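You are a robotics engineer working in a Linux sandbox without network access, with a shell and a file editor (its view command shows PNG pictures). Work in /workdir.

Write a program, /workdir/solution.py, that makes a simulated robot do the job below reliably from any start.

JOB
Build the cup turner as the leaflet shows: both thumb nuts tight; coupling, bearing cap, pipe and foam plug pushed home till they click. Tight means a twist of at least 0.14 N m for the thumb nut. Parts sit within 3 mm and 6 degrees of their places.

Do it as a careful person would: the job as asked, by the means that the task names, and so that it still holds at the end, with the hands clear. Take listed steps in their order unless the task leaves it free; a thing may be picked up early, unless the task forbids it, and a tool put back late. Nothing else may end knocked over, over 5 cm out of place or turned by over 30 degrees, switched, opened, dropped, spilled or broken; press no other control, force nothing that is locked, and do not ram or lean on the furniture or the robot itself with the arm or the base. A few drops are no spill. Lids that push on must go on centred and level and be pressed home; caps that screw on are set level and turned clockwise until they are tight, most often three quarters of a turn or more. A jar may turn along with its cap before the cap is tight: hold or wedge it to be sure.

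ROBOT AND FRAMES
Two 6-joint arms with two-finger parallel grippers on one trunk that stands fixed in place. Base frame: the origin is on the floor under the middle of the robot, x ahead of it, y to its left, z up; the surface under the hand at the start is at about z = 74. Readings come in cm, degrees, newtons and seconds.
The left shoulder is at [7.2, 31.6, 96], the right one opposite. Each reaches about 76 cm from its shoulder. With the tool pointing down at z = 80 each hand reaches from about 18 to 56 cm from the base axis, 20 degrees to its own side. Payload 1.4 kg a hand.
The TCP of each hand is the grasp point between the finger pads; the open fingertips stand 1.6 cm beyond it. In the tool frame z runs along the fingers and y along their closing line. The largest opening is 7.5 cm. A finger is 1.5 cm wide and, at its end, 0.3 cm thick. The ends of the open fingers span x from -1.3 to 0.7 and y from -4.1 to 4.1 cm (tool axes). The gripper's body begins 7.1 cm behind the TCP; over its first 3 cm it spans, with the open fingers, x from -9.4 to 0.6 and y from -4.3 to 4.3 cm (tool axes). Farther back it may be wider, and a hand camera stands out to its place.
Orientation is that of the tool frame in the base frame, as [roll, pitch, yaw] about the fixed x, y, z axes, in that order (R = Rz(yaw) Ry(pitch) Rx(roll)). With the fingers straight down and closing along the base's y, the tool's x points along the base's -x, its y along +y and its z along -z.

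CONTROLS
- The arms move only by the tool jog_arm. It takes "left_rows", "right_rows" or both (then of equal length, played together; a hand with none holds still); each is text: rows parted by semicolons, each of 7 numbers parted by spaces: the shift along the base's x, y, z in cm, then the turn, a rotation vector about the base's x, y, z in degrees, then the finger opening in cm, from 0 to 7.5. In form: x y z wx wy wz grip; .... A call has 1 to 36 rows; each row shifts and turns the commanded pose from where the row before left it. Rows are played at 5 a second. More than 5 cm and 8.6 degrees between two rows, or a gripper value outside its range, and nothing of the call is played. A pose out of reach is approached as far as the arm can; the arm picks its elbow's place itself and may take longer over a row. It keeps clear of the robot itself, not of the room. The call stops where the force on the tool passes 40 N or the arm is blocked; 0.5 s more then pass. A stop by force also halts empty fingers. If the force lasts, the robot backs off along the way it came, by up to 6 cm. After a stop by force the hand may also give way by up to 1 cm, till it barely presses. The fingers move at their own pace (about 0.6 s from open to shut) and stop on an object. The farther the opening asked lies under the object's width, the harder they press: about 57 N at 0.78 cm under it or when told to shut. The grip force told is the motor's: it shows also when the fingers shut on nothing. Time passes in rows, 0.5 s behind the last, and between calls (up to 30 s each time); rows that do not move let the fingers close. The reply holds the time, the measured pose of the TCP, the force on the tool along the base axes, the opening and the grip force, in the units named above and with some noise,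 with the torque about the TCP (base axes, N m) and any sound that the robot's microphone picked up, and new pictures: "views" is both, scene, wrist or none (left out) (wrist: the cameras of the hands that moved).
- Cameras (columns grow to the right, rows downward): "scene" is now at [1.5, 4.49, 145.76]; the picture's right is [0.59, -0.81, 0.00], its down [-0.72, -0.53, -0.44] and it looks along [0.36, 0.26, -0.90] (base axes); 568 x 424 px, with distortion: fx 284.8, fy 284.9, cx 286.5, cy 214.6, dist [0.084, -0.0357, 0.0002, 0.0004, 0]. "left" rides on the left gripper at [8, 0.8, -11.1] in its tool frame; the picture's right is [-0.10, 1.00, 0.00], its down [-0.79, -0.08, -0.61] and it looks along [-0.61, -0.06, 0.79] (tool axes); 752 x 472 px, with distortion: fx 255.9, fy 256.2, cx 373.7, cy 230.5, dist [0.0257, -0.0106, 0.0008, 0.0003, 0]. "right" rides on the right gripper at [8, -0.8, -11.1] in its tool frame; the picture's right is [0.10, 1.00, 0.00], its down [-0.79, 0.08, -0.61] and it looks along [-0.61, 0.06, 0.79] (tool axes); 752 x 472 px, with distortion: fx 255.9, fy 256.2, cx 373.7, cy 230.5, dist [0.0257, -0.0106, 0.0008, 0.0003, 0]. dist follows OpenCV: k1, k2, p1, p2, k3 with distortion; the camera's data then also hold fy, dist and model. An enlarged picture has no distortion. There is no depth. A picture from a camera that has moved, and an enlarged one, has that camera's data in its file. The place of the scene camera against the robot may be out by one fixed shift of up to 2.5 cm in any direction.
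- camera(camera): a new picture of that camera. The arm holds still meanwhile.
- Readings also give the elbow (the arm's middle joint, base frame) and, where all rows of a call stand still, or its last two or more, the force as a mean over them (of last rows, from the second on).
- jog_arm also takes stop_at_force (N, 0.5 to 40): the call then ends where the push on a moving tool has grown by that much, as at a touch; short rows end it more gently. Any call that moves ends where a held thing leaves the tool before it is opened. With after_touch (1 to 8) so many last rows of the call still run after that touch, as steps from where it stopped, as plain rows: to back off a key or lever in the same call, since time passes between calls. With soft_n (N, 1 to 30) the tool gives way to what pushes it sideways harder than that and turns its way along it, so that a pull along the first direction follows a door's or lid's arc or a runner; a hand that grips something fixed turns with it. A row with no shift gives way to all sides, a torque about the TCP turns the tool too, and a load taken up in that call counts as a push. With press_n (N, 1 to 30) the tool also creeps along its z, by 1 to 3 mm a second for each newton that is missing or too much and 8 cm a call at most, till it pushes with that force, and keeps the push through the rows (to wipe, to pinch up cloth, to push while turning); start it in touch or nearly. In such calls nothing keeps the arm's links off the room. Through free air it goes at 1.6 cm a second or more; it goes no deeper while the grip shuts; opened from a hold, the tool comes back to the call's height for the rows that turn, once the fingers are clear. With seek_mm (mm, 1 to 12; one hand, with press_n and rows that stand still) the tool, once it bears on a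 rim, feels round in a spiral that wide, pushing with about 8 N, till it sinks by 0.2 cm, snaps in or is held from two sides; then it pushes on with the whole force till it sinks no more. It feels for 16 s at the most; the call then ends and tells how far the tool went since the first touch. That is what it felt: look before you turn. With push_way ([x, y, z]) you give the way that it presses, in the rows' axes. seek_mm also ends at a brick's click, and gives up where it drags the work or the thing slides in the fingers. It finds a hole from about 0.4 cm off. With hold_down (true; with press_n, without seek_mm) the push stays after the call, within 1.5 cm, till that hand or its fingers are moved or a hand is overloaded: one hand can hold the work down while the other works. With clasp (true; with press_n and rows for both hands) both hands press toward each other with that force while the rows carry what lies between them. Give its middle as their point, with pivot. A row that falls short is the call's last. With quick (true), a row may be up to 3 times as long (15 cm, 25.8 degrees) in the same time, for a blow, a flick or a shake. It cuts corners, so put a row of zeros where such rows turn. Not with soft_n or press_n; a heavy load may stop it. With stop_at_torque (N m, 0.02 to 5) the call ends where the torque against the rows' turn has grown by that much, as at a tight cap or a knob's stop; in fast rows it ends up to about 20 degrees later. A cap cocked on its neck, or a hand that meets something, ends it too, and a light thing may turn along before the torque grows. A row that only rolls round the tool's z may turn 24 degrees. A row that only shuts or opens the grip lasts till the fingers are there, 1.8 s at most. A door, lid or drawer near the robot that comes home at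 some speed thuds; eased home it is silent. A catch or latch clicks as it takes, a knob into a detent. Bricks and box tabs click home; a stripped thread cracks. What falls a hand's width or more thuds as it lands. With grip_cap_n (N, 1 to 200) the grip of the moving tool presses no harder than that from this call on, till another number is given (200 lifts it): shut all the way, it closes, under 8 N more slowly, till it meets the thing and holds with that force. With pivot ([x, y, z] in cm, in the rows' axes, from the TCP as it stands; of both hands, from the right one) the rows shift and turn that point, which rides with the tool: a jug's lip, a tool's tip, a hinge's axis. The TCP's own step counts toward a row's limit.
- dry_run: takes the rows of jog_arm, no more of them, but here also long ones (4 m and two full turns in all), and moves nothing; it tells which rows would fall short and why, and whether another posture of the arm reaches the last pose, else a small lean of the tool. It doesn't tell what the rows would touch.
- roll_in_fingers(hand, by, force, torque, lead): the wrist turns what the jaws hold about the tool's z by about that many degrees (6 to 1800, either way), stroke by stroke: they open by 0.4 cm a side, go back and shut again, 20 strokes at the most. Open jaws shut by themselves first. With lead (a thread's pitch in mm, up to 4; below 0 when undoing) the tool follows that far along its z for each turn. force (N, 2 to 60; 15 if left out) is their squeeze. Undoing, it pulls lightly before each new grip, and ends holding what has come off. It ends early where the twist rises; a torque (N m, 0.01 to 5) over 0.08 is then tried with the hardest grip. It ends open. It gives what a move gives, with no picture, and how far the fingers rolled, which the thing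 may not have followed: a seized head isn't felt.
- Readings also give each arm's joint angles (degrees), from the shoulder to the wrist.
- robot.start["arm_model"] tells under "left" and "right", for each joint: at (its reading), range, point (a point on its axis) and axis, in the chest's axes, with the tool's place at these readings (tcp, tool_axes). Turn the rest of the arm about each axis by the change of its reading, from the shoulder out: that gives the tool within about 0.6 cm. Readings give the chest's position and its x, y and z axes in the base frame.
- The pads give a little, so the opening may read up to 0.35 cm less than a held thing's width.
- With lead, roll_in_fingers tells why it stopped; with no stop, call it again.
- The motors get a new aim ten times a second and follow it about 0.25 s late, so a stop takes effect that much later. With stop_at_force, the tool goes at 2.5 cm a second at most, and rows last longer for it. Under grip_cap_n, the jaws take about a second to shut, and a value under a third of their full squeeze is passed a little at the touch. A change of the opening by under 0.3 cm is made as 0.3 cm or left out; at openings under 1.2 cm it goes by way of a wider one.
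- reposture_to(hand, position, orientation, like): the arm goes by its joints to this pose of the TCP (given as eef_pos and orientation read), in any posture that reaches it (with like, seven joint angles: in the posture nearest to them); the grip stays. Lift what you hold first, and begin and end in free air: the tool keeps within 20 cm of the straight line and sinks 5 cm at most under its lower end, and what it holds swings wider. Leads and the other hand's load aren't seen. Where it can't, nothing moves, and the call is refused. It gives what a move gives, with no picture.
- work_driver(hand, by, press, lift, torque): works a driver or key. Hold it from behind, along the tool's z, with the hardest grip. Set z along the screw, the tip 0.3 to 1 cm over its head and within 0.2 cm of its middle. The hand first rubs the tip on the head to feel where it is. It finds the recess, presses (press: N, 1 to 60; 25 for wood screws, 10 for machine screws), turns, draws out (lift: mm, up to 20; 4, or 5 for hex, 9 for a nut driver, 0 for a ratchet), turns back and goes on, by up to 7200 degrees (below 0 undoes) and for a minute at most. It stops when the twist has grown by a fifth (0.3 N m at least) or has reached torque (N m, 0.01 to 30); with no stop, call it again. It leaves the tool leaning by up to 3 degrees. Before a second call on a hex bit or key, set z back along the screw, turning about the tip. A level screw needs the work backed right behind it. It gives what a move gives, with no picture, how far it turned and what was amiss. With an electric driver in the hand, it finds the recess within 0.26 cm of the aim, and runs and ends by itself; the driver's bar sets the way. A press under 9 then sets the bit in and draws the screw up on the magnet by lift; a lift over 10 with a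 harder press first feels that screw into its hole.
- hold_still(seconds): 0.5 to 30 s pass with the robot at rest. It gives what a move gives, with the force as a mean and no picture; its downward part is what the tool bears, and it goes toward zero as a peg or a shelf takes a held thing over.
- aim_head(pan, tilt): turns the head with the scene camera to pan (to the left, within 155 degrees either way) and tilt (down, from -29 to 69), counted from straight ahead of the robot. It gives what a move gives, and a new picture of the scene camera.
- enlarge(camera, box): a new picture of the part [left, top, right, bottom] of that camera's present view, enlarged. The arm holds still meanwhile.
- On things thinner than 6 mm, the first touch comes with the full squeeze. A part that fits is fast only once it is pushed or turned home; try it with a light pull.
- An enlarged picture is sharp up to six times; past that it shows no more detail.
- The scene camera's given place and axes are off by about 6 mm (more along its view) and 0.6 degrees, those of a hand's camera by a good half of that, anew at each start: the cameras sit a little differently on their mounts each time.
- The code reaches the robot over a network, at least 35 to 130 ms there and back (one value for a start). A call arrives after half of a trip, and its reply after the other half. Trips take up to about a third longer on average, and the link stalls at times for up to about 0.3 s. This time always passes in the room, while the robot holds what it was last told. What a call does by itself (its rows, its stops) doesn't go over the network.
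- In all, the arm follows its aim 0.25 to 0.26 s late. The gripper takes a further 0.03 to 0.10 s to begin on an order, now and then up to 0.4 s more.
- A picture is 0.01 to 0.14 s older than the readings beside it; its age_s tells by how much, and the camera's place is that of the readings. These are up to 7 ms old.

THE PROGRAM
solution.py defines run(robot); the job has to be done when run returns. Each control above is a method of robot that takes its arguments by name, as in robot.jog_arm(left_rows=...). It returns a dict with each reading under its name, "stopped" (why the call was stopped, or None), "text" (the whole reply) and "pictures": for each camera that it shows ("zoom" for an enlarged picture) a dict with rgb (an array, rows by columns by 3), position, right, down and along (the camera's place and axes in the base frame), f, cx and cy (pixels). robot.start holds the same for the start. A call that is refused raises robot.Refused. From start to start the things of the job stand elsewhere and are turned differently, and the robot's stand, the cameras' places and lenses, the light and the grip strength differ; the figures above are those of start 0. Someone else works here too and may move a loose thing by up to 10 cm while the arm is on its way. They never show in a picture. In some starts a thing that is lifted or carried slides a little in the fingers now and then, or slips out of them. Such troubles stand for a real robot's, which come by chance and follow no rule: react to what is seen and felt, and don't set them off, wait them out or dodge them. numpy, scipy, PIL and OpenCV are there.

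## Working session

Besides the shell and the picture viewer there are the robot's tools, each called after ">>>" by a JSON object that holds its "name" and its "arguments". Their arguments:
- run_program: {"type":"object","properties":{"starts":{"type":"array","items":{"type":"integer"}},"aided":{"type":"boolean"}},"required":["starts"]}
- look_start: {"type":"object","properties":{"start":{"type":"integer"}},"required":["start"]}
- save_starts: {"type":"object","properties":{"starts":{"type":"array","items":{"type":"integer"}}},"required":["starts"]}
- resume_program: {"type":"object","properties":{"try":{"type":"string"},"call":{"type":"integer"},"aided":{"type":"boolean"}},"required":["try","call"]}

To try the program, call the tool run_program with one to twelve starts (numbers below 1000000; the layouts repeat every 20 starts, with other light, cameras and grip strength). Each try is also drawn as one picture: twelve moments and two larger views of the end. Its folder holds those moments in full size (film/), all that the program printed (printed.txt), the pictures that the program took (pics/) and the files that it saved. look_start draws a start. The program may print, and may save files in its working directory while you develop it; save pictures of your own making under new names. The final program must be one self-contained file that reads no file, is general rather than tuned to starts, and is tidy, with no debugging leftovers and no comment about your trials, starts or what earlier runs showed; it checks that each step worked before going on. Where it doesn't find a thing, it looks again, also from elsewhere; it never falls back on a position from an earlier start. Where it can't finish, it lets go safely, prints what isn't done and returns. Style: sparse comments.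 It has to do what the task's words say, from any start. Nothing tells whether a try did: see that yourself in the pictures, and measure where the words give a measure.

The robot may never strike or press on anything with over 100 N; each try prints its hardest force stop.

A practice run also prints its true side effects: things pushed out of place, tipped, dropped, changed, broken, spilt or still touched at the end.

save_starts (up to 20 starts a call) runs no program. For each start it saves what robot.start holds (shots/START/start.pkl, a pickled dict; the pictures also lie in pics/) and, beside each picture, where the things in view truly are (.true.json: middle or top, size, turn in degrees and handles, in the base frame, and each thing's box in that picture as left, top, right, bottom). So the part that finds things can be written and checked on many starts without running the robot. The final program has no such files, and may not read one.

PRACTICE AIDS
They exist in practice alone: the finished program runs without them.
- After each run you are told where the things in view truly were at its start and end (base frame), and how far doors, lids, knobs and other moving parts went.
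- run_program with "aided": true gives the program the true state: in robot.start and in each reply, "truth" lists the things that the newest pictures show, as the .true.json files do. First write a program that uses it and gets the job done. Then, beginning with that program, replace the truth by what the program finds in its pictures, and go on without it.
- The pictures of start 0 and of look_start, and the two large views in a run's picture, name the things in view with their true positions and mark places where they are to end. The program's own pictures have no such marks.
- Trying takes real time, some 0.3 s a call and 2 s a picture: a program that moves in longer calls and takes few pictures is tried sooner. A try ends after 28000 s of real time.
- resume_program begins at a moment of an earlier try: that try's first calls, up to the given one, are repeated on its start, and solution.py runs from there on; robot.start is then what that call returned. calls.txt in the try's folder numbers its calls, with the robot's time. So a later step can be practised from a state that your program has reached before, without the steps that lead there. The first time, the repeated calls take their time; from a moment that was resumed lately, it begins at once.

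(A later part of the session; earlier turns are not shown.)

```bash
cd /workdir; cat src/h_move.py; cat src/f_scene.py
```

```text
# ---------------------------------------------------------------- moving

def tremor(moving, still):
    """A fading tremor that frees the joints of their friction."""
    sizes = np.r_[np.full(moving - 1, 1.8), np.linspace(2, 0.8, still), 0]
    return np.outer(sizes * (-1) ** np.arange(len(sizes)), FRICTION * (1, 1, -1, 1, -1, 1))


class Mover(Scene):
    def other(self, arm):
        return self.right if arm is self.left else self.left

    def jog(self, plans, **options):
        """Plays the joint aims of one or both arms; tells why it stopped, if it did."""
        rows = {arm: [] for arm in plans}
        for aims in zip(*plans.values()):
            count = max(arm.strides(arm.aim, aim, 3 if 'quick' in options else 1) for arm, aim in zip(plans, aims))
            for arm, aim in zip(plans, aims):
                rows[arm] += arm.rows(arm.aim, aim, count)
                arm.aim = aim
        for k in range(0, max(map(len, rows.values())), 36):
            texts = {arm.side + '_rows': ';'.join(rows[arm][k:k + 36]) for arm in plans}
            stopped = self.call('jog_arm', views='none', **texts, **options)['stopped']
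            if stopped:
                for arm in plans:
                    arm.aim = arm.q
                return stopped

    def follow(self, arm, path):
        """Moves through free air."""
        if np.isnan(path).any():
            raise Trouble('a pose is out of reach')
        if self.jog({arm: arm.aims(path)}):
            raise Trouble(f'the {arm.side} arm was stopped')
        arm.aim = arm.q + np.clip(arm.aim - arm.q, -1.3 * FRICTION, 1.3 * FRICTION)

    def slide(self, arm, T, pace=1.0):
        self.follow(arm, arm.line(T, pace))

    def shake(self, arm, path, rows=9, **options):
        if np.isnan(path).any():
            raise Trouble('a pose is out of reach')
        if self.jog({arm: np.concatenate([path, [path[-1]] * rows]) + tremor(len(path), rows)}, **options):
            raise Trouble(f'the {arm.side} arm was stopped')

    def settle(self, arm, T, within=0.1, tip=None):
        """Brings the tool, or its point tip, within that distance of its place in free air."""
        for gain in (0.75, 0.5, 0.4, 0.3):
            miss = gap(arm.T, T)
            lever = 0 * Z if tip is None else tip - arm.T[:3, 3]
            if norm(miss[:3] + np.cross(miss[3:], lever) * RAD) < within and norm(miss[3:]) < 7 * within:
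                return
            if norm(miss[:3]) > 0.5 and arm.force @ unit(miss[:3]) < -11:
                raise Trouble(f'the {arm.side} hand meets something')
            self.shake(arm, arm.readings_for(T[None]))
            arm.aim = arm.aim + gain * (arm.q - arm.aim)

    def fingers(self, arm, opening, **options):
        arm.order = float(np.clip(opening, 0, WIDEST))
        self.jog({arm: [arm.aim]}, **options)

    def clutter(self, without=()):
        """The things on the table, and the space around the work that has not been looked at."""
        (low, high), every = self.span(), (-150, 150)
        blocks = [block(every, (high, 150), (0, 150)), block((10, 150), (-150, low), (70, 82)),
                  block((72 if self.things['leaflet'].known else 50, 150), every, (70, 101))]
        for kit, frame in [(board.kit[0], board.T @ board.kit[1]) for board in self.boards() if board.kit]:
            blocks += carried([b for name in kit for b in RAILS.get(name, [])], frame)
        return blocks + [b for thing in self.known() if thing not in without for b in carried(thing.shape.blocks, thing.T)]

    def room(self, arm, without=(), extra=()):
        """What an arm has to keep clear of."""
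        blocks = self.clutter((arm.held, *without)) + carried([block((-30, 60), (-150, 150), (-10, 0))], self.table.T)
        if not all(self.things[name].known for name in HOLDERS):
            blocks.append(block((10, 150), (-150, 150), (70, 88)))
        if self.other(arm) not in without:
            blocks += self.other(arm).blocks()
        return Solids(blocks + list(extra))

    def clearance(self, arm, room, q, hand):
        true = arm.true(q)
        return min(room.clearance(moved(arm.forward(true), hand)), room.clearance(arm.link_balls(true)),
                   TRUNK.clearance(moved(arm.forward(q), hand)) + 0.7)

    def load(self, arm, opening):
        hand = arm.hand_balls(opening)
        return np.concatenate([hand, moved(arm.held.local, arm.held.shape.balls)]) if arm.held else hand

    def route(self, arm, goal, opening):
        """Joint readings that lead to the goal with room to spare."""
        room, hand, random = self.room(arm), self.load(arm, opening), self.belief.random
        ends = [(arm.forward(q)[:3, 3], self.clearance(arm, room, q, hand)) for q in (arm.q, goal)]

        def steps(points, pace):
            legs = []
                n = max(norm((b - a)[:3]) / 4.2, norm((b - a)[3:]) / 7.5) / pace
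                legs.append(np.linspace(a, b, int(n) + 2)[1:])
            return np.concatenate(legs)

        def free(points, spare):
            for q in random.permutation(steps(points, 0.5)):
                at = arm.forward(q)[:3, 3]
                need = min([spare] + [c - 0.25 + 0.15 * norm(at - p) for p, c in ends])
                if self.clearance(arm, room, q, hand) < need:
                    return False
            return True

        routes = [[arm.q, goal]]
        for k in range(260):
            lifts = np.array([[0, -1, -0.3, 0.6, 0, 0]]) * random.uniform(2, 14 + k / 8, (2, 1))
            vias = np.array([arm.q, goal]) + lifts + random.normal(size=(2, 6)) * k / 14
            vias = np.clip(vias, np.maximum(LOW + 2, (-180, -90, 26, -90, 0, -180)), HIGH - 2)
            routes.append([arm.q, *[vias, vias[:1], vias[1:], [vias.mean(0)]][k % 4], goal])
        routes.sort(key=lambda points: len(steps(points, 0.5)))
        for spare in (2.2, 1.0):
            for points in routes:
                if free(points, spare):
                    return steps(points, 0.75 if arm.held else 1.0)
        raise Trouble(f'the {arm.side} arm finds no way')

    def travel(self, arm, T, opening=None):
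        goal = arm.readings_for(T) if T.shape == (4, 4) else T
        if np.isnan(goal).any():
            raise Trouble('a pose is out of reach')
        opening = arm.opening if opening is None else opening
        path = self.route(arm, goal, max(opening, arm.opening))
        if not arm.held:
            arm.order = opening
        self.follow(arm, np.concatenate([path, [goal]]))

    def park(self, arm):
        goal = np.array([-88.0, -25, 112, 70, 90, 0])
        if np.abs(arm.q - goal).max() > 4 and not arm.held:
            self.travel(arm, goal)


# ---------------------------------------------------------------- the scene, and looking at it

class Thing(Node):
    def __init__(self, name, shape):
        super().__init__()
        self.name, self.shape, self.item = name, shape, Item(shape.mesh, self)
        self.known = self.doubtful = self.fitted = False
        self.kit, self.twins = None, shape.twins

    def corners(self):
        return apply(self.T, self.shape.mesh.corners)

    def middle(self):
        return apply(self.T, self.shape.mesh.middle)

    def placed(self):
        return self.known and (not isinstance(self.parent, Thing) or self.parent.placed())

    def play(self, lost=False):
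        """How far it may have given way since it was last seen."""
        if isinstance(self.parent, Arm):
            return np.array([0.3, 0.03, 0.3, 1, 6, 1])
        if self.fitted:
            return np.array([0.08, 0.03, 0.05, 0.3, 2.5, 0.3]) if 'upright' in self.name else spread(0.1, 1.5)
        if 'board' in self.name:
            return np.array([1, 1, 0, 0, 0, 2]) * lost
        return np.array([0.3, 0.3, 0.03, 0.3, 0.3, 12 / self.shape.mesh.radius])


class Scene:
    def __init__(self, robot):
        self.robot, self.belief, self.sounds = robot, Belief(), ''
        self.left, self.right = self.arms = [Arm(robot, side, self.belief) for side in ('left', 'right')]
        self.table = Node(local=pose((35, 20, 74)))
        self.belief.reset(self.table, (0, 0, 0.3, 0.05, 0.05, 0))
        trunk = Node()
        self.belief.reset(trunk, spread(1.2, 0))
        self.head = Node(Node(trunk, camera_pose(robot.start['pictures']['scene'])))
        self.belief.reset(self.head, spread((0.6, 0.6, 0.9), 0.6))
        self.cameras = {'scene': self.head, 'left': self.left.camera, 'right': self.right.camera}
        self.lenses = {name: Picture(robot.start['pictures'][name], node) for name, node in self.cameras.items()}
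        for lens in self.lenses.values():
            lens.balance()
        self.things = {name: Thing(name, shape) for name, shape in make_shapes().items()}
        for thing in self.things.values():
            self.belief.reset(thing, np.zeros(6))
        self.plate = Item(Mesh(box((-10, 16.5), (-43, 43.3), (84, 86))), Node())
        self.limbs = [Mesh(lathe([(0, -3), (r, -3), (r, norm(np.subtract(b, a)) + 3), (0, norm(np.subtract(b, a)) + 3)],
                                 pose(a, between(Z, np.subtract(b, a))), 8)) for _, a, b, r in self.left.links]

    def call(self, name, **arguments):
        try:
            reply = getattr(self.robot, name)(**arguments)
        except self.robot.Refused as refusal:
            raise Trouble(f'the robot refused a call ({refusal})')
        self.sounds += reply.get('heard') or ''
        if 'left_eef_pos' in reply:
            for arm in self.arms:
                arm.read(reply)
        return reply

    def clicked(self):
        return 'snap' in self.sounds or 'click' in self.sounds

    def known(self):
        return [thing for thing in self.things.values() if thing.placed()]

    def supports(self):
        return [thing for thing in self.known() if thing.shape.top]

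    def boards(self):
        return [thing for thing in self.supports() if thing.name != 'base']

    def span(self):
        """How far the place of work reaches to the right and to the left."""
        ys = [board.T[1, 3] for board in self.boards()]
        if len(ys) < 2:
            ys = [self.robot.start[arm.side + '_eef_pos'][1] for arm in self.arms]
        return min(ys) - 24, max(ys) + 27

    def front(self):
        """An x from which on there is sure to be table."""
        return max([board.corners()[:, 0].min() for board in self.boards()], default=18)

    def put(self, thing, parent, T, sigma):
        """Sets the belief about a thing anew; sigma is in the parent's axes."""
        thing.parent, thing.local, thing.known = parent, inv(parent.T) @ T, True
        self.belief.reset(thing, sigma)

    def attach(self, thing, parent, keep, sigma):
        """Lets a thing ride with another node; keep tells which of its six unknowns carry over."""
        T = thing.T
        J = np.kron(np.eye(2), parent.T[:3, :3].T) @ self.belief.slopes(thing, parent, T[:3, 3])
        self.belief.recast(thing, np.diag(keep) @ J)
        self.belief.loosen(thing, sigma)
        thing.parent, thing.local = parent, inv(parent.T) @ T

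    def deposit(self, thing, support, T, sigma, teller):
        """Lays a thing on a support, at a place that shares the errors of the node that tells it."""
        self.put(thing, teller, T, np.zeros(6))
        self.attach(thing, support, (1, 1, 0, 0, 0, 1), sigma)

    def arm_items(self, arm):
        frames = arm.frames(arm.true(arm.q))
        limbs = [Item(mesh, Node(local=frames[link[0]])) for mesh, link in zip(self.limbs, arm.links)]
        return arm.finger_items() + [Item(arm.body, arm)] + limbs

    def items(self):
        """All that may be seen or hide something."""
        return [thing.item for thing in self.known()] + [self.plate] + self.arm_items(self.left) + self.arm_items(self.right)

    def aim_head(self, point):
        way = point - self.head.T[:3, 3]
        tilt = np.clip(angle(way, Z) - 90, -29, 69)
        data = self.call('aim_head', pan=round(heading(point), 1), tilt=round(tilt, 1))['pictures']['scene']
        self.head.parent.local = camera_pose(data)
        self.belief.loosen(self.head, spread(0.02, 0.04))
        return Picture(data, self.head)

    def picture(self, camera, points=None, margin=1.0):
        """A new picture, enlarged so that it just shows the points."""
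        lens = self.lenses[camera]
        if points is not None:
            pixels = np.clip(lens.project(points), 0, lens.size)
            border = margin * lens.f[0] / norm(np.mean(points, 0) - lens.node.T[:3, 3])
            half = max(((np.ptp(pixels, axis=0) / 2 + border) / lens.size).max(), 1 / 12) * lens.size
            if half[0] < 0.42 * lens.size[0]:
                middle = np.clip((pixels.min(0) + pixels.max(0)) / 2, half, lens.size - half)
                box_ = [int(round(v)) for v in (*(middle - half), *(middle + half))]
                return Picture(self.call('enlarge', camera=camera, box=box_)['pictures']['zoom'], lens.node)
        return Picture(self.call('camera', camera=camera)['pictures'][camera], lens.node)

    def close_look(self, camera, point, radius):
        return self.register(self.picture(camera, point + radius * CUBE, 0))

    def in_view(self, camera, point, radius, share=0.6):
        """Whether the camera has a fair sight of what lies around the point."""
        lens = self.lenses[camera]
        local = apply(inv(lens.node.T), point + 0.6 * radius * CUBE * (1, 1, 0.5))
        if local[:, 2].min() < 3 or not lens.inside(lens.pixels(local)).all():
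            return False
        return hidden(lens.node.T, self.items(), local - radius * unit(local)).mean() < share

    def register(self, pic):
        """Corrects the belief by a picture; what is not where it should be is sought again farther off."""
        before = self.belief.state()
        best = self.match(pic)
        for lost in (False, True):
            seen = {n: found for n, found in best.items() if isinstance(n, Thing) and found[1] >= 25}
            poor = [n for n, (score, _) in seen.items() if score < 0.32]
            lying = {n: count for n, (_, count) in seen.items() if not isinstance(n.parent, Arm)}
            if not poor or lost and sum(lying.get(n, 0) for n in poor) <= 0.4 * sum(lying.values()):
                break
            after, loose = self.belief.state(), set()
            for node in poor + [pic.node.parent]:
                while isinstance(node, (Thing, Arm)):
                    loose.add(node)
                    node = node.parent
            self.belief.restore(before)
            for node in loose:
                self.belief.loosen(node, node.play(lost))
            found = self.match(pic)
            gains = {n: found.get(n, (0,))[0] - score for n, (score, _) in seen.items()}
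            if max(gains[n] for n in poor) > 0.12 and sum(gains.values()) > 0.1 + 0.3 * lost:
                say('      again', lost, [nm(n) for n in poor])
                best = found
            else:
                self.belief.restore(after)
        return best

    def refit(self, thing, pic, play=0.25):
        """Corrects the belief by a picture, with ever more play for one thing; tells its agreement and its points."""
        before, best, was = self.belief.state(), None, thing.local
        for share in (play, 1.3, 4):
            self.belief.restore(before)
            self.belief.loosen(thing, share * thing.play())
            score, count = (self.match if best else self.register)(pic).get(thing, (0, 0))
            slide = norm((thing.local @ inv(was))[:3, 3]) * isinstance(thing.parent, Arm)
            if not best or score > best[0] + 0.1 + 0.05 * slide ** 2 and count > 0.6 * best[1]:
                best = score, count, self.belief.state()
            say('      refit', share, score, count, slide)
            if best[0] > 0.5 or best[1] == 0:
                break
        self.belief.restore(best[2])
        return best[:2]

    def expect(self, thing, pic, play=0.25, least=0.3):
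        """Forgets a thing that should show in the picture and does not."""
        score, count = self.refit(thing, pic, play)
        if count > 15 and score < least and not isinstance(thing.parent, Arm):
            thing.known = thing.fitted = False
            raise Trouble(f'the {thing.name} is not where it was')

    def match(self, pic):
        """Fits what is known to a picture, the surest first; tells how well each node's edges agree."""
        belief, others, scores = self.belief, self.items(), {}
        todo = [i for i in others if isinstance(i.node, Thing)]
        if pic.node is not self.head and pic.node.parent.opening > 0.8:
            todo += [i for i in others if i.node is pic.node.parent and i.mesh is not i.node.body]
        while todo:
            tracks = [t for t in (Track(pic, item, others) for item in todo) if t.count >= 10]
            if not tracks:
                break
            blurs = np.array([belief.blur(t) for t in tracks])
            limit = 5 if blurs.min() < 5 else 1.7 * blurs.min()
            batch, todo = ([t for t, b in zip(tracks, blurs) if (b <= limit) == near] for near in (True, False))
            items, todo, before = [t.item for t in batch], [t.item for t in todo], belief.state()
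            reach = np.clip(2.5 * blurs[blurs <= limit].max(), 3, 12)
            trials = []
            for step in [None] if limit == 5 else belief.leads(pic, batch, int(min(12 + 3 * limit, 120))):
                fitted = belief.fit(pic, items, others, reach, step)
                trials.append((agreement(fitted)[0], step, fitted, {i.node: agreement(fitted, i.node) for i in items},
                               belief.state()))
                belief.restore(before)
            overall, step, fitted, found, after = max(trials, key=lambda trial: trial[0])
            good = [i for i in items if found[i.node][0] > (0.5 if overall < 0.4 else 0.3 if step is None else 0.38)]
            if len(good) == len(items):
                belief.restore(after)
            elif good:
                belief.fit(pic, good, others, reach, step)
            scores.update(found)
        return scores
```

```bash
cd /workdir; cat src/j_hand.py
```

```text
# ---------------------------------------------------------------- taking and placing

# gates: how far short of its seat a part's tip meets something. proud: how far short it stays under a light push.
# within: how near to that it has to come. force: the most that a push fit is given. spare: room for shut fingers.
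Seat = namedtuple('Seat', 'host at way gates tip scatter proud within force spare', defaults=[0, 0.2, 0, 0.05])
SEATS = {
    'motor upright': Seat('base', (-11.5, 0, 2.1), -Z, [1.5], (0, 0, -1.5), (0.1, 0.1, 0)),
    'pipe upright': Seat('base', (-0.5, 0, 2.1), -Z, [1.5], (0, 0, -1.5), (0.1, 0.1, 0)),
    'drip tray': Seat('base', (8.49, 0, 2.6), -Z, [0.4], (0, 0, -0.9), (0.12, 0.12, 0), 0, 0.13),
    'motor': Seat('motor upright', (0.02, 0, 7.5), -Z, [3.4], (0, 0, 0), (0.12, 0.05, 0)),
    'clamp bar': Seat('motor upright', (0, 0, 10.5), -Z, [2.15], (0, 0, -0.6), (0.1, 0.1, 0)),
    'first nut': Seat('motor upright', (0, 3.7, 11.75), -Z, [0.96], (0, 0, -0.65), (0.1, 0.1, 0), 0.62, 0.11),
    'second nut': Seat('motor upright', (0, -3.7, 11.75), -Z, [0.96], (0, 0, -0.65), (0.1, 0.1, 0), 0.62, 0.11),
    'coupling': Seat('motor', (3.35, 0, 0), -X, [1.25], (-1.8, 0, 0), (0, 0.15, 0.15), 0.93, 0.2, 10),
    'bush': Seat('pipe upright', (0, 0, 7.5), -Z, [2.35], (0, 0, 0), (0.1, 0.02, 0)),
    'bearing cap': Seat('pipe upright', (0, 0, 9.7), -Z, [1.0], (0, 0, 0), (0.1, 0.12, 0), 0.13, 0.3, 23, 0.3),
    'pipe': Seat('coupling', (10, 0, 0), -X, [8.55, 1.8], (-10, 0, 0), (0, 0.2, 0.2), 0.9, 0.45, 20),
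    'foam plug': Seat('pipe', (8.8, 0, 0), -X, [3.4], (-2.2, 0, 0), (0, 0.2, 0.2), 0.5, 1.0, 16),
}
LEAN = 4.2  # degrees by which the motor upright gives way in its slot
MARGINS = 1.1, 0.5  # between an open finger and the part
Way = namedtuple('Way', 'cost arm pick meeting place opening', defaults=[None] * 5)


class Planner(Finder):
    def __init__(self, robot):
        super().__init__(robot)
        self.whim = 0
        for shape in {thing.shape for thing in self.things.values()}:
            own, kept = Solids(shape.blocks), []
            for grip in shape.grips:
                hand = self.left.hand_balls(grip.width + 0.8)
                hand[hand[:, 2] < -3, 3] += 0.1
                if own.clearance(moved(grip.T, hand)) > 0.15:
                    kept.append(grip)
            shape.grips = kept

    def seat(self, thing):
        """The pose that a part is to have, and the direction in which it goes there."""
        seat = SEATS[thing.name]
        host = self.things[seat.host].T
        if thing.name == 'pipe':
            host = pose(host[:3, 3], between(host[:3, 0], self.things['bush'].T[:3, 3] - host[:3, 3]) @ host[:3, :3])
        return host @ pose(seat.at), host[:3, :3] @ seat.way

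    def way_out(self, thing):
        """The shift that frees a part from where it is."""
        return -self.seat(thing)[1] * (SEATS[thing.name].gates[0] + 2) if thing.fitted else 4 * Z

    def picks(self, arm, thing, shift=(0, 0, 0)):
        """The grips with which an arm holds a part, or can pick it up where it is or that far off."""
        if isinstance(thing.parent, Arm):
            return [Grip(inv(thing.local), arm.width)] * (thing is arm.held)
        twins, room = thing.twins, self.room(arm, (thing, self.other(arm)))
        station = Station(arm, thing.shape.grips, shifted(thing.T, shift) @ twins, self.way_out(thing), room, MARGINS,
                          spare=SEATS[thing.name].spare if thing.fitted else 0.05)
        return [grip._replace(T=twins[t] @ grip.T, cost=grip.cost + self.whim * self.belief.random.random())
                for t, grip in station.offers()]

    @contextlib.contextmanager
    def foreseen(self, thing):
        """Pictures the parts that come before this one as fitted."""
        parts = [self.things[name] for name in itertools.takewhile(thing.name.__ne__, SEATS)]
        saved = [(part.parent, part.local, part.known) for part in parts]
        for part in parts:
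            part.parent, part.local, part.known = self.things[SEATS[part.name].host], pose(SEATS[part.name].at), True
        try:
            yield
        finally:
            for part, state in zip(parts, saved):
                part.parent, part.local, part.known = state

    def handy(self, thing, shift=(0, 0, 0)):
        """Whether a part, where it is or that far off, can be picked up when its turn comes."""
        with self.foreseen(thing):
            return any(len(self.picks(arm, thing, shift)) > 1 for arm in self.arms)

    def target(self, arm, thing, grips):
        (T, way), seat, room = self.seat(thing), SEATS[thing.name], self.room(arm, (thing, self.other(arm)))
        push = 16 * way if seat.force else None
        return Station(arm, grips, T @ thing.twins, -way * (seat.gates[0] + 2), room, (0.45,), push, seat.spare)

    def free_spots(self, thing):
        """Points on the table or a board with room for the thing."""
        size, found = thing.shape.mesh.radius + 1.5, []
        places = [b for board in self.boards() if board.kit for name, at in board.kit[0].items()
                  for b in carried(self.things[name].shape.blocks, board.T @ board.kit[1] @ pose(at))]
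        for support in [self.table] + self.boards():
            spots = np.insert(PLAN[::8, ::8].reshape(-1, 2), 2, self.top_of(support) + 0.5, 1)
            free = Solids(self.clutter((thing, support)) + places).distances(spots).min(0) > size + 1
            if support is self.table:
                free &= spots[:, 0] > self.front() + size + 2
            else:
                free &= (np.abs(apply(inv(support.T), spots)) < support.shape.mesh.corners.max(0) - size)[:, :2].all(1)
            found += list(spots[free & (spots[:, 0] > 24)] - 0.5 * Z)
        return found

    def shelf(self, thing, fitters, anyhow=False):
        """An outlet of places where a part may be put down, each with the cost of going on from there."""
        def remoteness(spot):
            return sum(max(norm((spot - a.shoulder)[:2]) - 44, 0) for a in self.arms) + abs(spot[0] - 36) / 4

        def outlet(arm, _, grips):
            station = Station(arm, grips, (places[:, None] @ thing.twins).reshape(-1, 4, 4), 4 * Z, rooms[arm], (0.45,))
            station.rough += np.repeat(onward, len(thing.twins))
            return station

        shape, spots = thing.shape, []
        for spot in sorted(self.free_spots(thing), key=remoteness):
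            if len(spots) < 6 and all(norm(spot - other) > 5 for other in spots):
                spots.append(spot)
        yaws = about(2, np.arange(0, 180 if len(thing.twins) <= 4 else 1, 30))
        lies = [shifted(T, height * Z) for T in shape.stands for height in (0.4, 1.1)] if anyhow else shape.stands[:1]
        places = np.reshape([shifted(yaw @ T, spot) for T in lies for spot in spots for yaw in yaws], (-1, 4, 4))
        rooms = {arm: self.room(arm, (thing, self.other(arm))) for arm in self.arms}
        onward = np.full(len(places), 25.0)
        with self.foreseen(thing):
            for arm in fitters:
                target = self.target(arm, thing, shape.grips)
                wanted = [grip for _, grip in target.offers()]
                stations = [Station(arm, wanted, T @ thing.twins, 4 * Z, target.room, MARGINS) for T in places]
                onward = np.minimum(onward, [station.cheapest()[2].cost for station in stations])
        return outlet

    def way(self, thing, picks, outlet, arms):
        """The cheapest way to bring a part to an outlet with one of the arms, straight or from hand to hand."""
        ways = []
        for arm in arms:
            station = outlet(arm, thing, picks[arm])
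            g, t, grip = station.cheapest()
            if g is not None:
                ways.append(Way(grip.cost, arm, picks[arm][g], None, station.places[t], grip.opening))
        if all(way.cost > 18 for way in ways):
            rooms = {arm: self.room(arm, (thing, self.other(arm))) for arm in self.arms}
            for taker, giver in zip(arms, map(self.other, arms)):
                takes = [grip for _, grip in outlet(taker, thing, thing.shape.grips).offers()] if picks[giver] else []
                found = meeting(thing.twins, giver, picks[giver], taker, takes, rooms, self.table.T[2, 3])
                if found.T is not None:
                    ways.append(Way(found.cost + 3, giver, found.given, found))
        say('ways', thing.name, outlet.__name__, [len(p) for p in picks.values()], [(w.cost, w.arm.side, bool(w.meeting)) for w in ways])
        return min(ways, key=lambda way: way.cost, default=None)

    def sweep(self, thing, way, length):
        """The arm, its first pose and its opening for pushing a part that far along the table, if there is room."""
        own, floor = Solids(carried(thing.shape.blocks, thing.T)), self.top_of(thing.parent) + 0.35
        fork = min(0.5 * np.ptp(thing.corners() @ np.cross(Z, way)), 4)
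        rooms = {arm: self.room(arm, (thing, self.other(arm))) for arm in self.arms}
        shifts = np.array([k * (length + 0.7) * way + h * Z for k in np.linspace(0, 1, 5) for h in (0, 4)])
        for opening, side, lean, flip, arm in itertools.product((fork, 0), (0, -12, 12), (0, -15, 15, -30, 30, -45, 45),
                                                                HALF_TURN, self.arms):
            R = rot(heading(way) * Z) @ rot(side * X) @ rot((180 + lean) * Y)
            hand, T = arm.hand_balls(opening), pose(thing.middle(), R) @ flip @ pose(-TIP * Z)
            T[2, 3] += floor - moved(T, hand[hand[:, 2] > 0])[:, 2].min()
            while own.clearance(moved(T, hand)) < 0.6:
                T = shifted(T, -0.2 * way)
            poses = shifted(np.tile(T, (len(shifts), 1, 1)), shifts)
            if arm.ease(poses).min() > 4 and all(self.clearance(arm, rooms[arm], q, hand) > 0.25
                                                 for q in arm.readings_for(poses)):
                return arm, T, opening

    def sweeps(self, thing):
        """Pushes that keep a part on what it lies on; first those that are sure to bring it within grip."""
        support, axis = thing.parent, thing.T[:3, 2]
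        clutter, body = Solids(self.clutter((thing, support))), moved(thing.T, thing.shape.balls)
        ways = about(2, heading(support.T[:3, 0]) + 15 * self.belief.random.permutation(24))[:, :3, 0]
        least, rolls = min(clutter.clearance(body) - 0.15, 0.3), 'nut' in thing.name and abs(axis[2]) < 0.3
        for (sure, length), way in itertools.product(((1, 4), (1, 7), (1, 10), (0, 3)), ways):
            goal = thing.middle() + length * way
            if (self.under(thing, goal, 1.5 * (support is not self.table)) == [support]
                    and goal[0] > min(self.front() + 2, thing.middle()[0]) and (not rolls or abs(way @ axis) > 0.8)
                    and all(clutter.clearance(moved(pose(k * way), body)) > least for k in range(1, length + 1))
                    and (not sure or self.handy(thing, length * way))):
                found = self.sweep(thing, way, length)
                if found:
                    yield *found, length * way


class Handler(Planner):
    def leave(self, arm):
        """Backs out of a tight place."""
        shift, arm.exit = arm.exit, None
        if shift is not None:
            self.slide(arm, shifted(arm.T, shift), 0.8)

    def take(self, arm, thing, grip):
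        """Closes the fingers on a thing."""
        self.travel(arm, thing.T @ grip.T @ BACK_OFF, grip.opening)
        least = 0.3 - 0.06 * self.whim  # a part may hardly show in the hand's shadow
        self.expect(thing, self.picture(arm.side), least=least)
        arm.exit = -4.5 * arm.T[:3, 2]
        self.slide(arm, thing.T @ grip.T @ pose((0, 0, -1.5)))
        point = (thing.T @ grip.T)[:3, 3]
        self.expect(thing, self.picture(arm.side, np.clip(thing.corners(), point - 6, point + 6), 2.0), 0.1, least)
        self.slide(arm, thing.T @ grip.T @ pose((0, 0, -0.3)), 0.5)
        if thing.name == 'base':
            self.settle(arm, thing.T @ grip.T @ pose((0, 0, -0.6)), 0.13)
            self.feed(arm, thing.T @ grip.T, -3 * Z)
        else:
            self.settle(arm, thing.T @ grip.T, 0.13)
        soft = thing.name == 'foam plug'
        self.fingers(arm, (grip.width - 1.2) * soft, grip_cap_n=200)
        if soft:
            self.jog({arm: [arm.aim] * 5})
        say('gripped', thing.name, grip.width, arm.opening, gap(thing.T @ grip.T, arm.T))
        if not grip.width - 0.7 - soft < arm.opening < grip.width + 0.3:
            thing.doubtful = not (thing.fitted or isinstance(thing.parent, Arm))
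            raise Trouble(f'the fingers missed the {thing.name}')
        self.attach(thing, arm, (1, 0, 1, 0, 1, 0), (0.04, 0.04, 0.04, 0.7, 0.7, 0.7))
        pads = thing.local @ grip.T
        thing.local = pose(pads[:3, 3] * (1, 0, 1), between(pads[:3, 1], Y) @ pads[:3, :3]) @ inv(grip.T)
        arm.held, arm.width, arm.hold, arm.exit, thing.fitted = thing, grip.width, arm.opening, None, False
        if soft:
            squash = np.diag([1, arm.opening / grip.width, 1])
            thing.item = Item(thing.shape.mesh, thing, pose(R=grip.T[:3, :3] @ squash @ grip.T[:3, :3].T))

    def let_go(self, arm, opening):
        with contextlib.suppress(Trouble):
            self.shake(arm, arm.q[None], 3)
        self.fingers(arm, opening, grip_cap_n=200)
        thing, arm.held, arm.exit = arm.held, None, -4.5 * arm.T[:3, 2]
        thing.item = Item(thing.shape.mesh, thing)

    def weigh_hold(self, arm, own, before):
        """Settles with a second camera whether a part whose edges fit poorly has slid down in the fingers."""
        thing, camera = arm.held, 'scene'
        if not self.in_view(camera, thing.middle(), thing.shape.mesh.radius, 0.4):
            self.witness(arm, thing.middle())
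            camera = self.other(arm).side
        pics = [own, self.picture(camera, thing.corners(), 3)] if self.in_view(camera, thing.middle(), 2) else [own]
        down, start, found = unit(-arm.T[2, :3] * (1, 0, 1)), self.belief.state(), []
        slides = np.arange(0, min(1.2 * thing.shape.mesh.radius, 3.1), 0.6)
        for local in [thing.local] + [shifted(before, slide * down) for slide in slides]:
            self.belief.restore(start)
            thing.local = local
            self.belief.loosen(thing, thing.play())
            scores = [self.match(pic).get(thing, (0.3, 0))[0] for pic in pics]
            found.append((np.mean(scores) - 0.03 * norm(gap(before, thing.local)[:3]), self.belief.state()))
            say('      weigh', camera, gap(before, thing.local), scores)
        self.belief.restore(max(found, key=lambda entry: entry[0])[1])

    def check_hold(self, arm, *others):
        """Looks how the part sits in the fingers, and tells whether it has stayed as it was."""
        thing, before = arm.held, arm.held.local
        if arm.opening < arm.hold - 0.6:
            raise Trouble(f'the {thing.name} has slipped out')
        pic = self.picture(arm.side)
        if self.refit(thing, pic)[0] < 0.47 or norm(gap(before, thing.local)[:3]) > 0.5:
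            self.weigh_hold(arm, pic, before)
        for other in others:
            self.expect(other, pic, 0.05)
        slip = gap(before, thing.local)
        say('hold', slip, arm.opening - arm.hold)
        return norm(slip[:3]) < 0.5 and norm(slip[3:]) < 8

    def feed(self, arm, T, force):
        """Creeps to the pose T, and pushes there with that force."""
        path = arm.line(T, max(0.2, norm(gap(arm.T, T)[:3]) / 16))
        lead = arm.give(path[-1], arm.T[:3, 3], force)
        self.shake(arm, np.concatenate([path, path[-1] + np.outer((0.35, 0.7, 1), lead)]), 4)

    def comes_along(self, arm, host):
        """Whether the part that bore the held one has been lifted with it."""
        pic, start, scores = self.picture(arm.side), self.belief.state(), []
        for rise in (0, -self.short(arm.held) * self.seat(arm.held)[1]):
            host.local = inv(host.parent.T) @ shifted(host.T, rise)
            scores.append(self.match(pic).get(host, (0, 0))[0])
            self.belief.restore(start)
        say('comes along', scores)
        return scores[1] > scores[0] + 0.1

    def pick_up(self, arm, thing, grip):
        self.park(self.other(arm))
        shift = self.way_out(thing)
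        host, lay, fitted = thing.parent, thing.T, thing.fitted
        self.take(arm, thing, grip)
        start = arm.T
        self.shake(arm, arm.line(shifted(start, 1.2 * unit(shift)), 0.6), 3)
        say('lifted', arm.force, gap(start, arm.T))
        stuck = arm.force @ unit(shift) < -5.5 and not self.whim % 2
        if stuck or fitted and shift[2] > 1 and self.comes_along(arm, host):
            self.slide(arm, start, 0.6)
            self.let_go(arm, grip.opening)
            self.deposit(thing, host, lay, spread(0.2, 2), arm)
            thing.fitted = fitted
            raise Trouble(f'the {thing.name} does not come free')
        self.slide(arm, shifted(start, shift), 0.7)

    def hand_over(self, giver, thing, found):
        taker = self.other(giver)
        self.park(taker)
        self.travel(giver, found.T @ found.given.T)
        if self.check_hold(giver):
            self.take(taker, thing, found.taken)
            giver.held, giver.exit = None, -4.5 * giver.T[:3, 2]
            self.fingers(giver, giver.width + 0.8)
            self.leave(giver)
            self.park(giver)

    def put_down(self, arm, thing, T, opening):
        support = self.under(thing, T[:3, 3], 0)[0]
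        local = inv(support.T) @ T

        def above(height):
            return shifted(support.T @ local, height * Z) @ inv(thing.local)

        self.travel(arm, above(4))
        self.check_hold(arm)
        arm.exit = 4 * Z
        self.slide(arm, above(0.8), 0.7)
        self.feed(arm, above(-0.25), -2 * Z)
        self.let_go(arm, opening)
        fall = apply(support.T @ local, thing.shape.mesh.corners)[:, 2].min() - self.top_of(support)
        self.deposit(thing, support, shifted(support.T @ local, -fall * Z), (0.3, 0.3, 0.04, 0.5, 0.5, 3), arm)
        thing.doubtful = fall > 0.3
        self.leave(arm)
        self.expect(thing, self.picture(arm.side))

    def nudge(self, thing):
        """Pushes a part that no grip gets at to a place where one does."""
        found = not isinstance(thing.parent, Arm) and not thing.fitted and next(self.sweeps(thing), None)
        if not found:
            raise Trouble(f'no grip is found for the {thing.name}')
        arm, T, opening, shift = found
        say('nudge', thing.name, arm.side, shift, T[:3, 2], opening)
        local = inv(thing.T) @ T
        self.park(self.other(arm))
        self.travel(arm, shifted(T, 4 * Z), opening)
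        self.expect(thing, self.picture(arm.side))
        arm.exit = 4 * Z
        self.slide(arm, shifted(thing.T @ local, 0.8 * Z), 0.7)
        self.settle(arm, thing.T @ local, 0.15)
        self.slide(arm, shifted(thing.T @ local, shift + 0.7 * unit(shift)), 0.5)
        self.slide(arm, shifted(arm.T, -unit(shift)), 0.5)
        self.deposit(thing, thing.parent, shifted(thing.T, shift), (0.8, 0.8, 0.1, 1, 1, 10), arm)
        thing.doubtful = True
        self.leave(arm)

    def find_at_seat(self, thing):
        """Looks whether a part that was lost close to its seat has stayed there."""
        (T, way), seat, last = self.seat(thing), SEATS[thing.name], thing.T
        if norm((last - T)[:3, 3]) < seat.gates[0] + 4 and T[2, 3] > self.table.T[2, 3] + 5:
            camera, _ = self.look_at(thing, 24, 50, point=T[:3, 3] + 3 * Z)
            self.register(self.picture(camera))
            pic = self.picture(camera, apply(T, thing.shape.mesh.corners), 2)
            for short in (seat.proud, seat.gates[-1]):
                self.put(thing, self.things[seat.host], shifted(T, -short * way), spread(0.15, 2))
                score, count = self.refit(thing, pic)
                if score > 0.5 and count > 40 and norm((thing.T - T)[:3, 3]) < short + 0.5:
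                    thing.fitted = True
                    return
            self.put(thing, self.table, last, spread(0, 0))
            thing.known = False

    def locate(self, thing):
        if not self.confirm(thing) and thing.parent and thing.name in SEATS:
            with contextlib.suppress(Trouble):
                self.find_at_seat(thing)
        if not thing.known:
            self.search([thing], thing.middle() if thing.parent else None)
        if not thing.known:
            raise Trouble(f'the {thing.name} is not found')

    def advance(self, thing, picks, fitters, way=None):
        """Takes the next step of a way; without one, the part is laid down or pushed for a new grip."""
        way = way or any(picks.values()) and self.way(thing, picks, self.shelf(thing, fitters), self.arms)
        if not way and isinstance(thing.parent, Arm):
            way = self.way(thing, picks, self.shelf(thing, [], True), self.arms)
        if not way:
            self.nudge(thing)
        elif way.arm.held is not thing:
            self.pick_up(way.arm, thing, way.pick)
        elif way.meeting:
            self.hand_over(way.arm, thing, way.meeting)
        else:
            self.put_down(way.arm, thing, way.place, way.opening)

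    def make_way(self, thing):
        """Moves a loose part aside if the work would shut it in."""
        for _ in range(8):
            if not isinstance(thing.parent, Arm) and thing.known and self.handy(thing):
                return
            if thing.known and not thing.doubtful:
                self.advance(thing, {arm: self.picks(arm, thing) for arm in self.arms}, self.arms)
            self.locate(thing)

    def fetch(self, thing, fitters):
        """Brings a part to just before its seat; tells the arm that holds it, and its place and opening there."""
        for _ in range(10):
            self.locate(thing)
            picks = {arm: self.picks(arm, thing) for arm in self.arms}
            way = self.way(thing, picks, self.target, fitters)
            if way and way.arm.held is thing and not way.meeting:
                twin = inv(self.seat(thing)[0]) @ way.place
                self.park(self.other(way.arm))
                self.travel(way.arm, self.offered(thing, twin, SEATS[thing.name].gates[0] + 2))
                if self.check_hold(way.arm, self.things['base']):
                    return way.arm, twin, way.opening
            else:
                self.advance(thing, picks, fitters, way)
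        raise Trouble(f'no grip is found for the {thing.name}')

    def short(self, thing):
        """How far the part's tip is from its seat along the way in."""
        (T, way), tip = self.seat(thing), SEATS[thing.name].tip
        return (apply(T, tip) - apply(thing.T, tip)) @ way

    def lean(self):
        """How far the motor has come toward the pipe's end by the lean of its upright."""
        return (apply(self.things['motor upright'].local, 7.5 * Z) - SEATS['motor upright'].at)[0]

    def offered(self, thing, twin, short, aside=(0, 0, 0)):
        """The tool's pose with the held part that far short of its seat."""
        T, way = self.seat(thing)
        return shifted(T @ pose(aside) @ twin, -way * short) @ inv(thing.local)

    def witness(self, arm, tip):
        """Has the other hand look at a point from across this hand's line of sight."""
        other, sight = self.other(arm), unit(tip - arm.camera.T[:3, 3])
        if other.exit is None and not (self.in_view(other.side, tip, 2) and norm(tip - other.camera.T[:3, 3]) < 36):
            with contextlib.suppress(Trouble):
                self.look_at(arm.held, 22, 60, np.cross(sight, Z), [sight], tip)
                self.register(self.picture(other.side))

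    def watch_tip(self, arm, thing, all_eyes):
        tip = apply(thing.T, SEATS[thing.name].tip)
        own = self.in_view(arm.side, tip, 1)
        self.close_look(arm.side, tip, 3 if own else 30)
        if all_eyes or thing.name == 'bearing cap':
            self.witness(arm, tip)
        if all_eyes or not own:
            for camera in (self.other(arm).side, 'scene'):
                if self.in_view(camera, tip, 2):
                    self.close_look(camera, tip, 5)

    def insert(self, arm, thing, twin):
        """Feeds the held part into its seat with a light push, trying a little to the side where it catches."""
        seat, way = SEATS[thing.name], self.seat(thing)[1]
        bite = 0.6 if seat.way[2] else 1.6

        def reaches(short, within, aside, force):
            self.feed(arm, self.offered(thing, twin, short - 0.15, aside), force * way)
            say('fed', self.short(thing), arm.force, inv(self.seat(thing)[0])[:3, :3] @ (thing.T - self.seat(thing)[0])[:3, 3])
            off = norm(np.cross(apply(thing.T, seat.tip) - apply(self.seat(thing)[0], seat.tip), way))
            return self.short(thing) < short + within and off < (1.1 if seat.way[2] else 0.8) or self.clicked()

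        for gate, end in zip(seat.gates, [g + 0.6 for g in seat.gates[1:]] + [seat.proud]):
            within, force = (seat.within, 3) if gate == seat.gates[-1] else (0.9, 0.5)
            arm.exit = -way * (seat.gates[0] + 2 - gate)
            for attempt in range(18):
                a = attempt * 2.4
                aside = np.array([np.cos(a), np.sin(a), np.cos(a)]) * seat.scatter * np.sqrt(attempt / 3)
                if attempt % 6 == 0:
                    self.slide(arm, self.offered(thing, twin, gate + 0.5), 0.6)
                    if attempt:
                        self.check_hold(arm)
                    self.watch_tip(arm, thing, attempt > 0)
                    self.settle(arm, self.offered(thing, twin, gate + 0.3, aside), 0.08, apply(thing.T, seat.tip))
                else:
                    self.shake(arm, arm.line(self.offered(thing, twin, gate + 0.3, aside), 0.4), 5)
                    self.settle(arm, self.offered(thing, twin, gate + 0.3, aside), 0.16, apply(thing.T, seat.tip))
                say('try', attempt, aside, self.short(thing))
                give = 7.5 * LEAN * RAD + self.lean() if gate == seat.gates[-1] and not seat.way[2] else 0
                if gate - end > 1.5 * bite:
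                    if not reaches(gate - 0.8 * bite, 0.15 * bite, aside, 0.5):
                        continue
                    aside = 0 * aside
                if reaches(end - give, within, aside, force):
                    break
            else:
                raise Trouble(f'the {thing.name} does not go in')
        arm.exit = -way * (seat.gates[0] + 2 - self.short(thing))

    def release(self, arm, thing, opening, short=0.0):
        """Lets go of a part that is in its seat, or that far short of it, and looks whether it stays there."""
        self.let_go(arm, opening)
        T, way = self.seat(thing)
        self.put(thing, self.things[SEATS[thing.name].host], shifted(T, -short * way), spread(0.1, 1.5))
        thing.fitted = True
        self.leave(arm)
        self.expect(thing, self.picture(arm.side))
        miss = gap(shifted(self.seat(thing)[0], -short * way), thing.T)
        say(thing.name, 'sits', miss)
        if norm(miss[:3]) > 0.35 + short / 2 or thing.shape.apart(T, thing.T) > 9:
            raise Trouble(f'the {thing.name} does not sit right')
```

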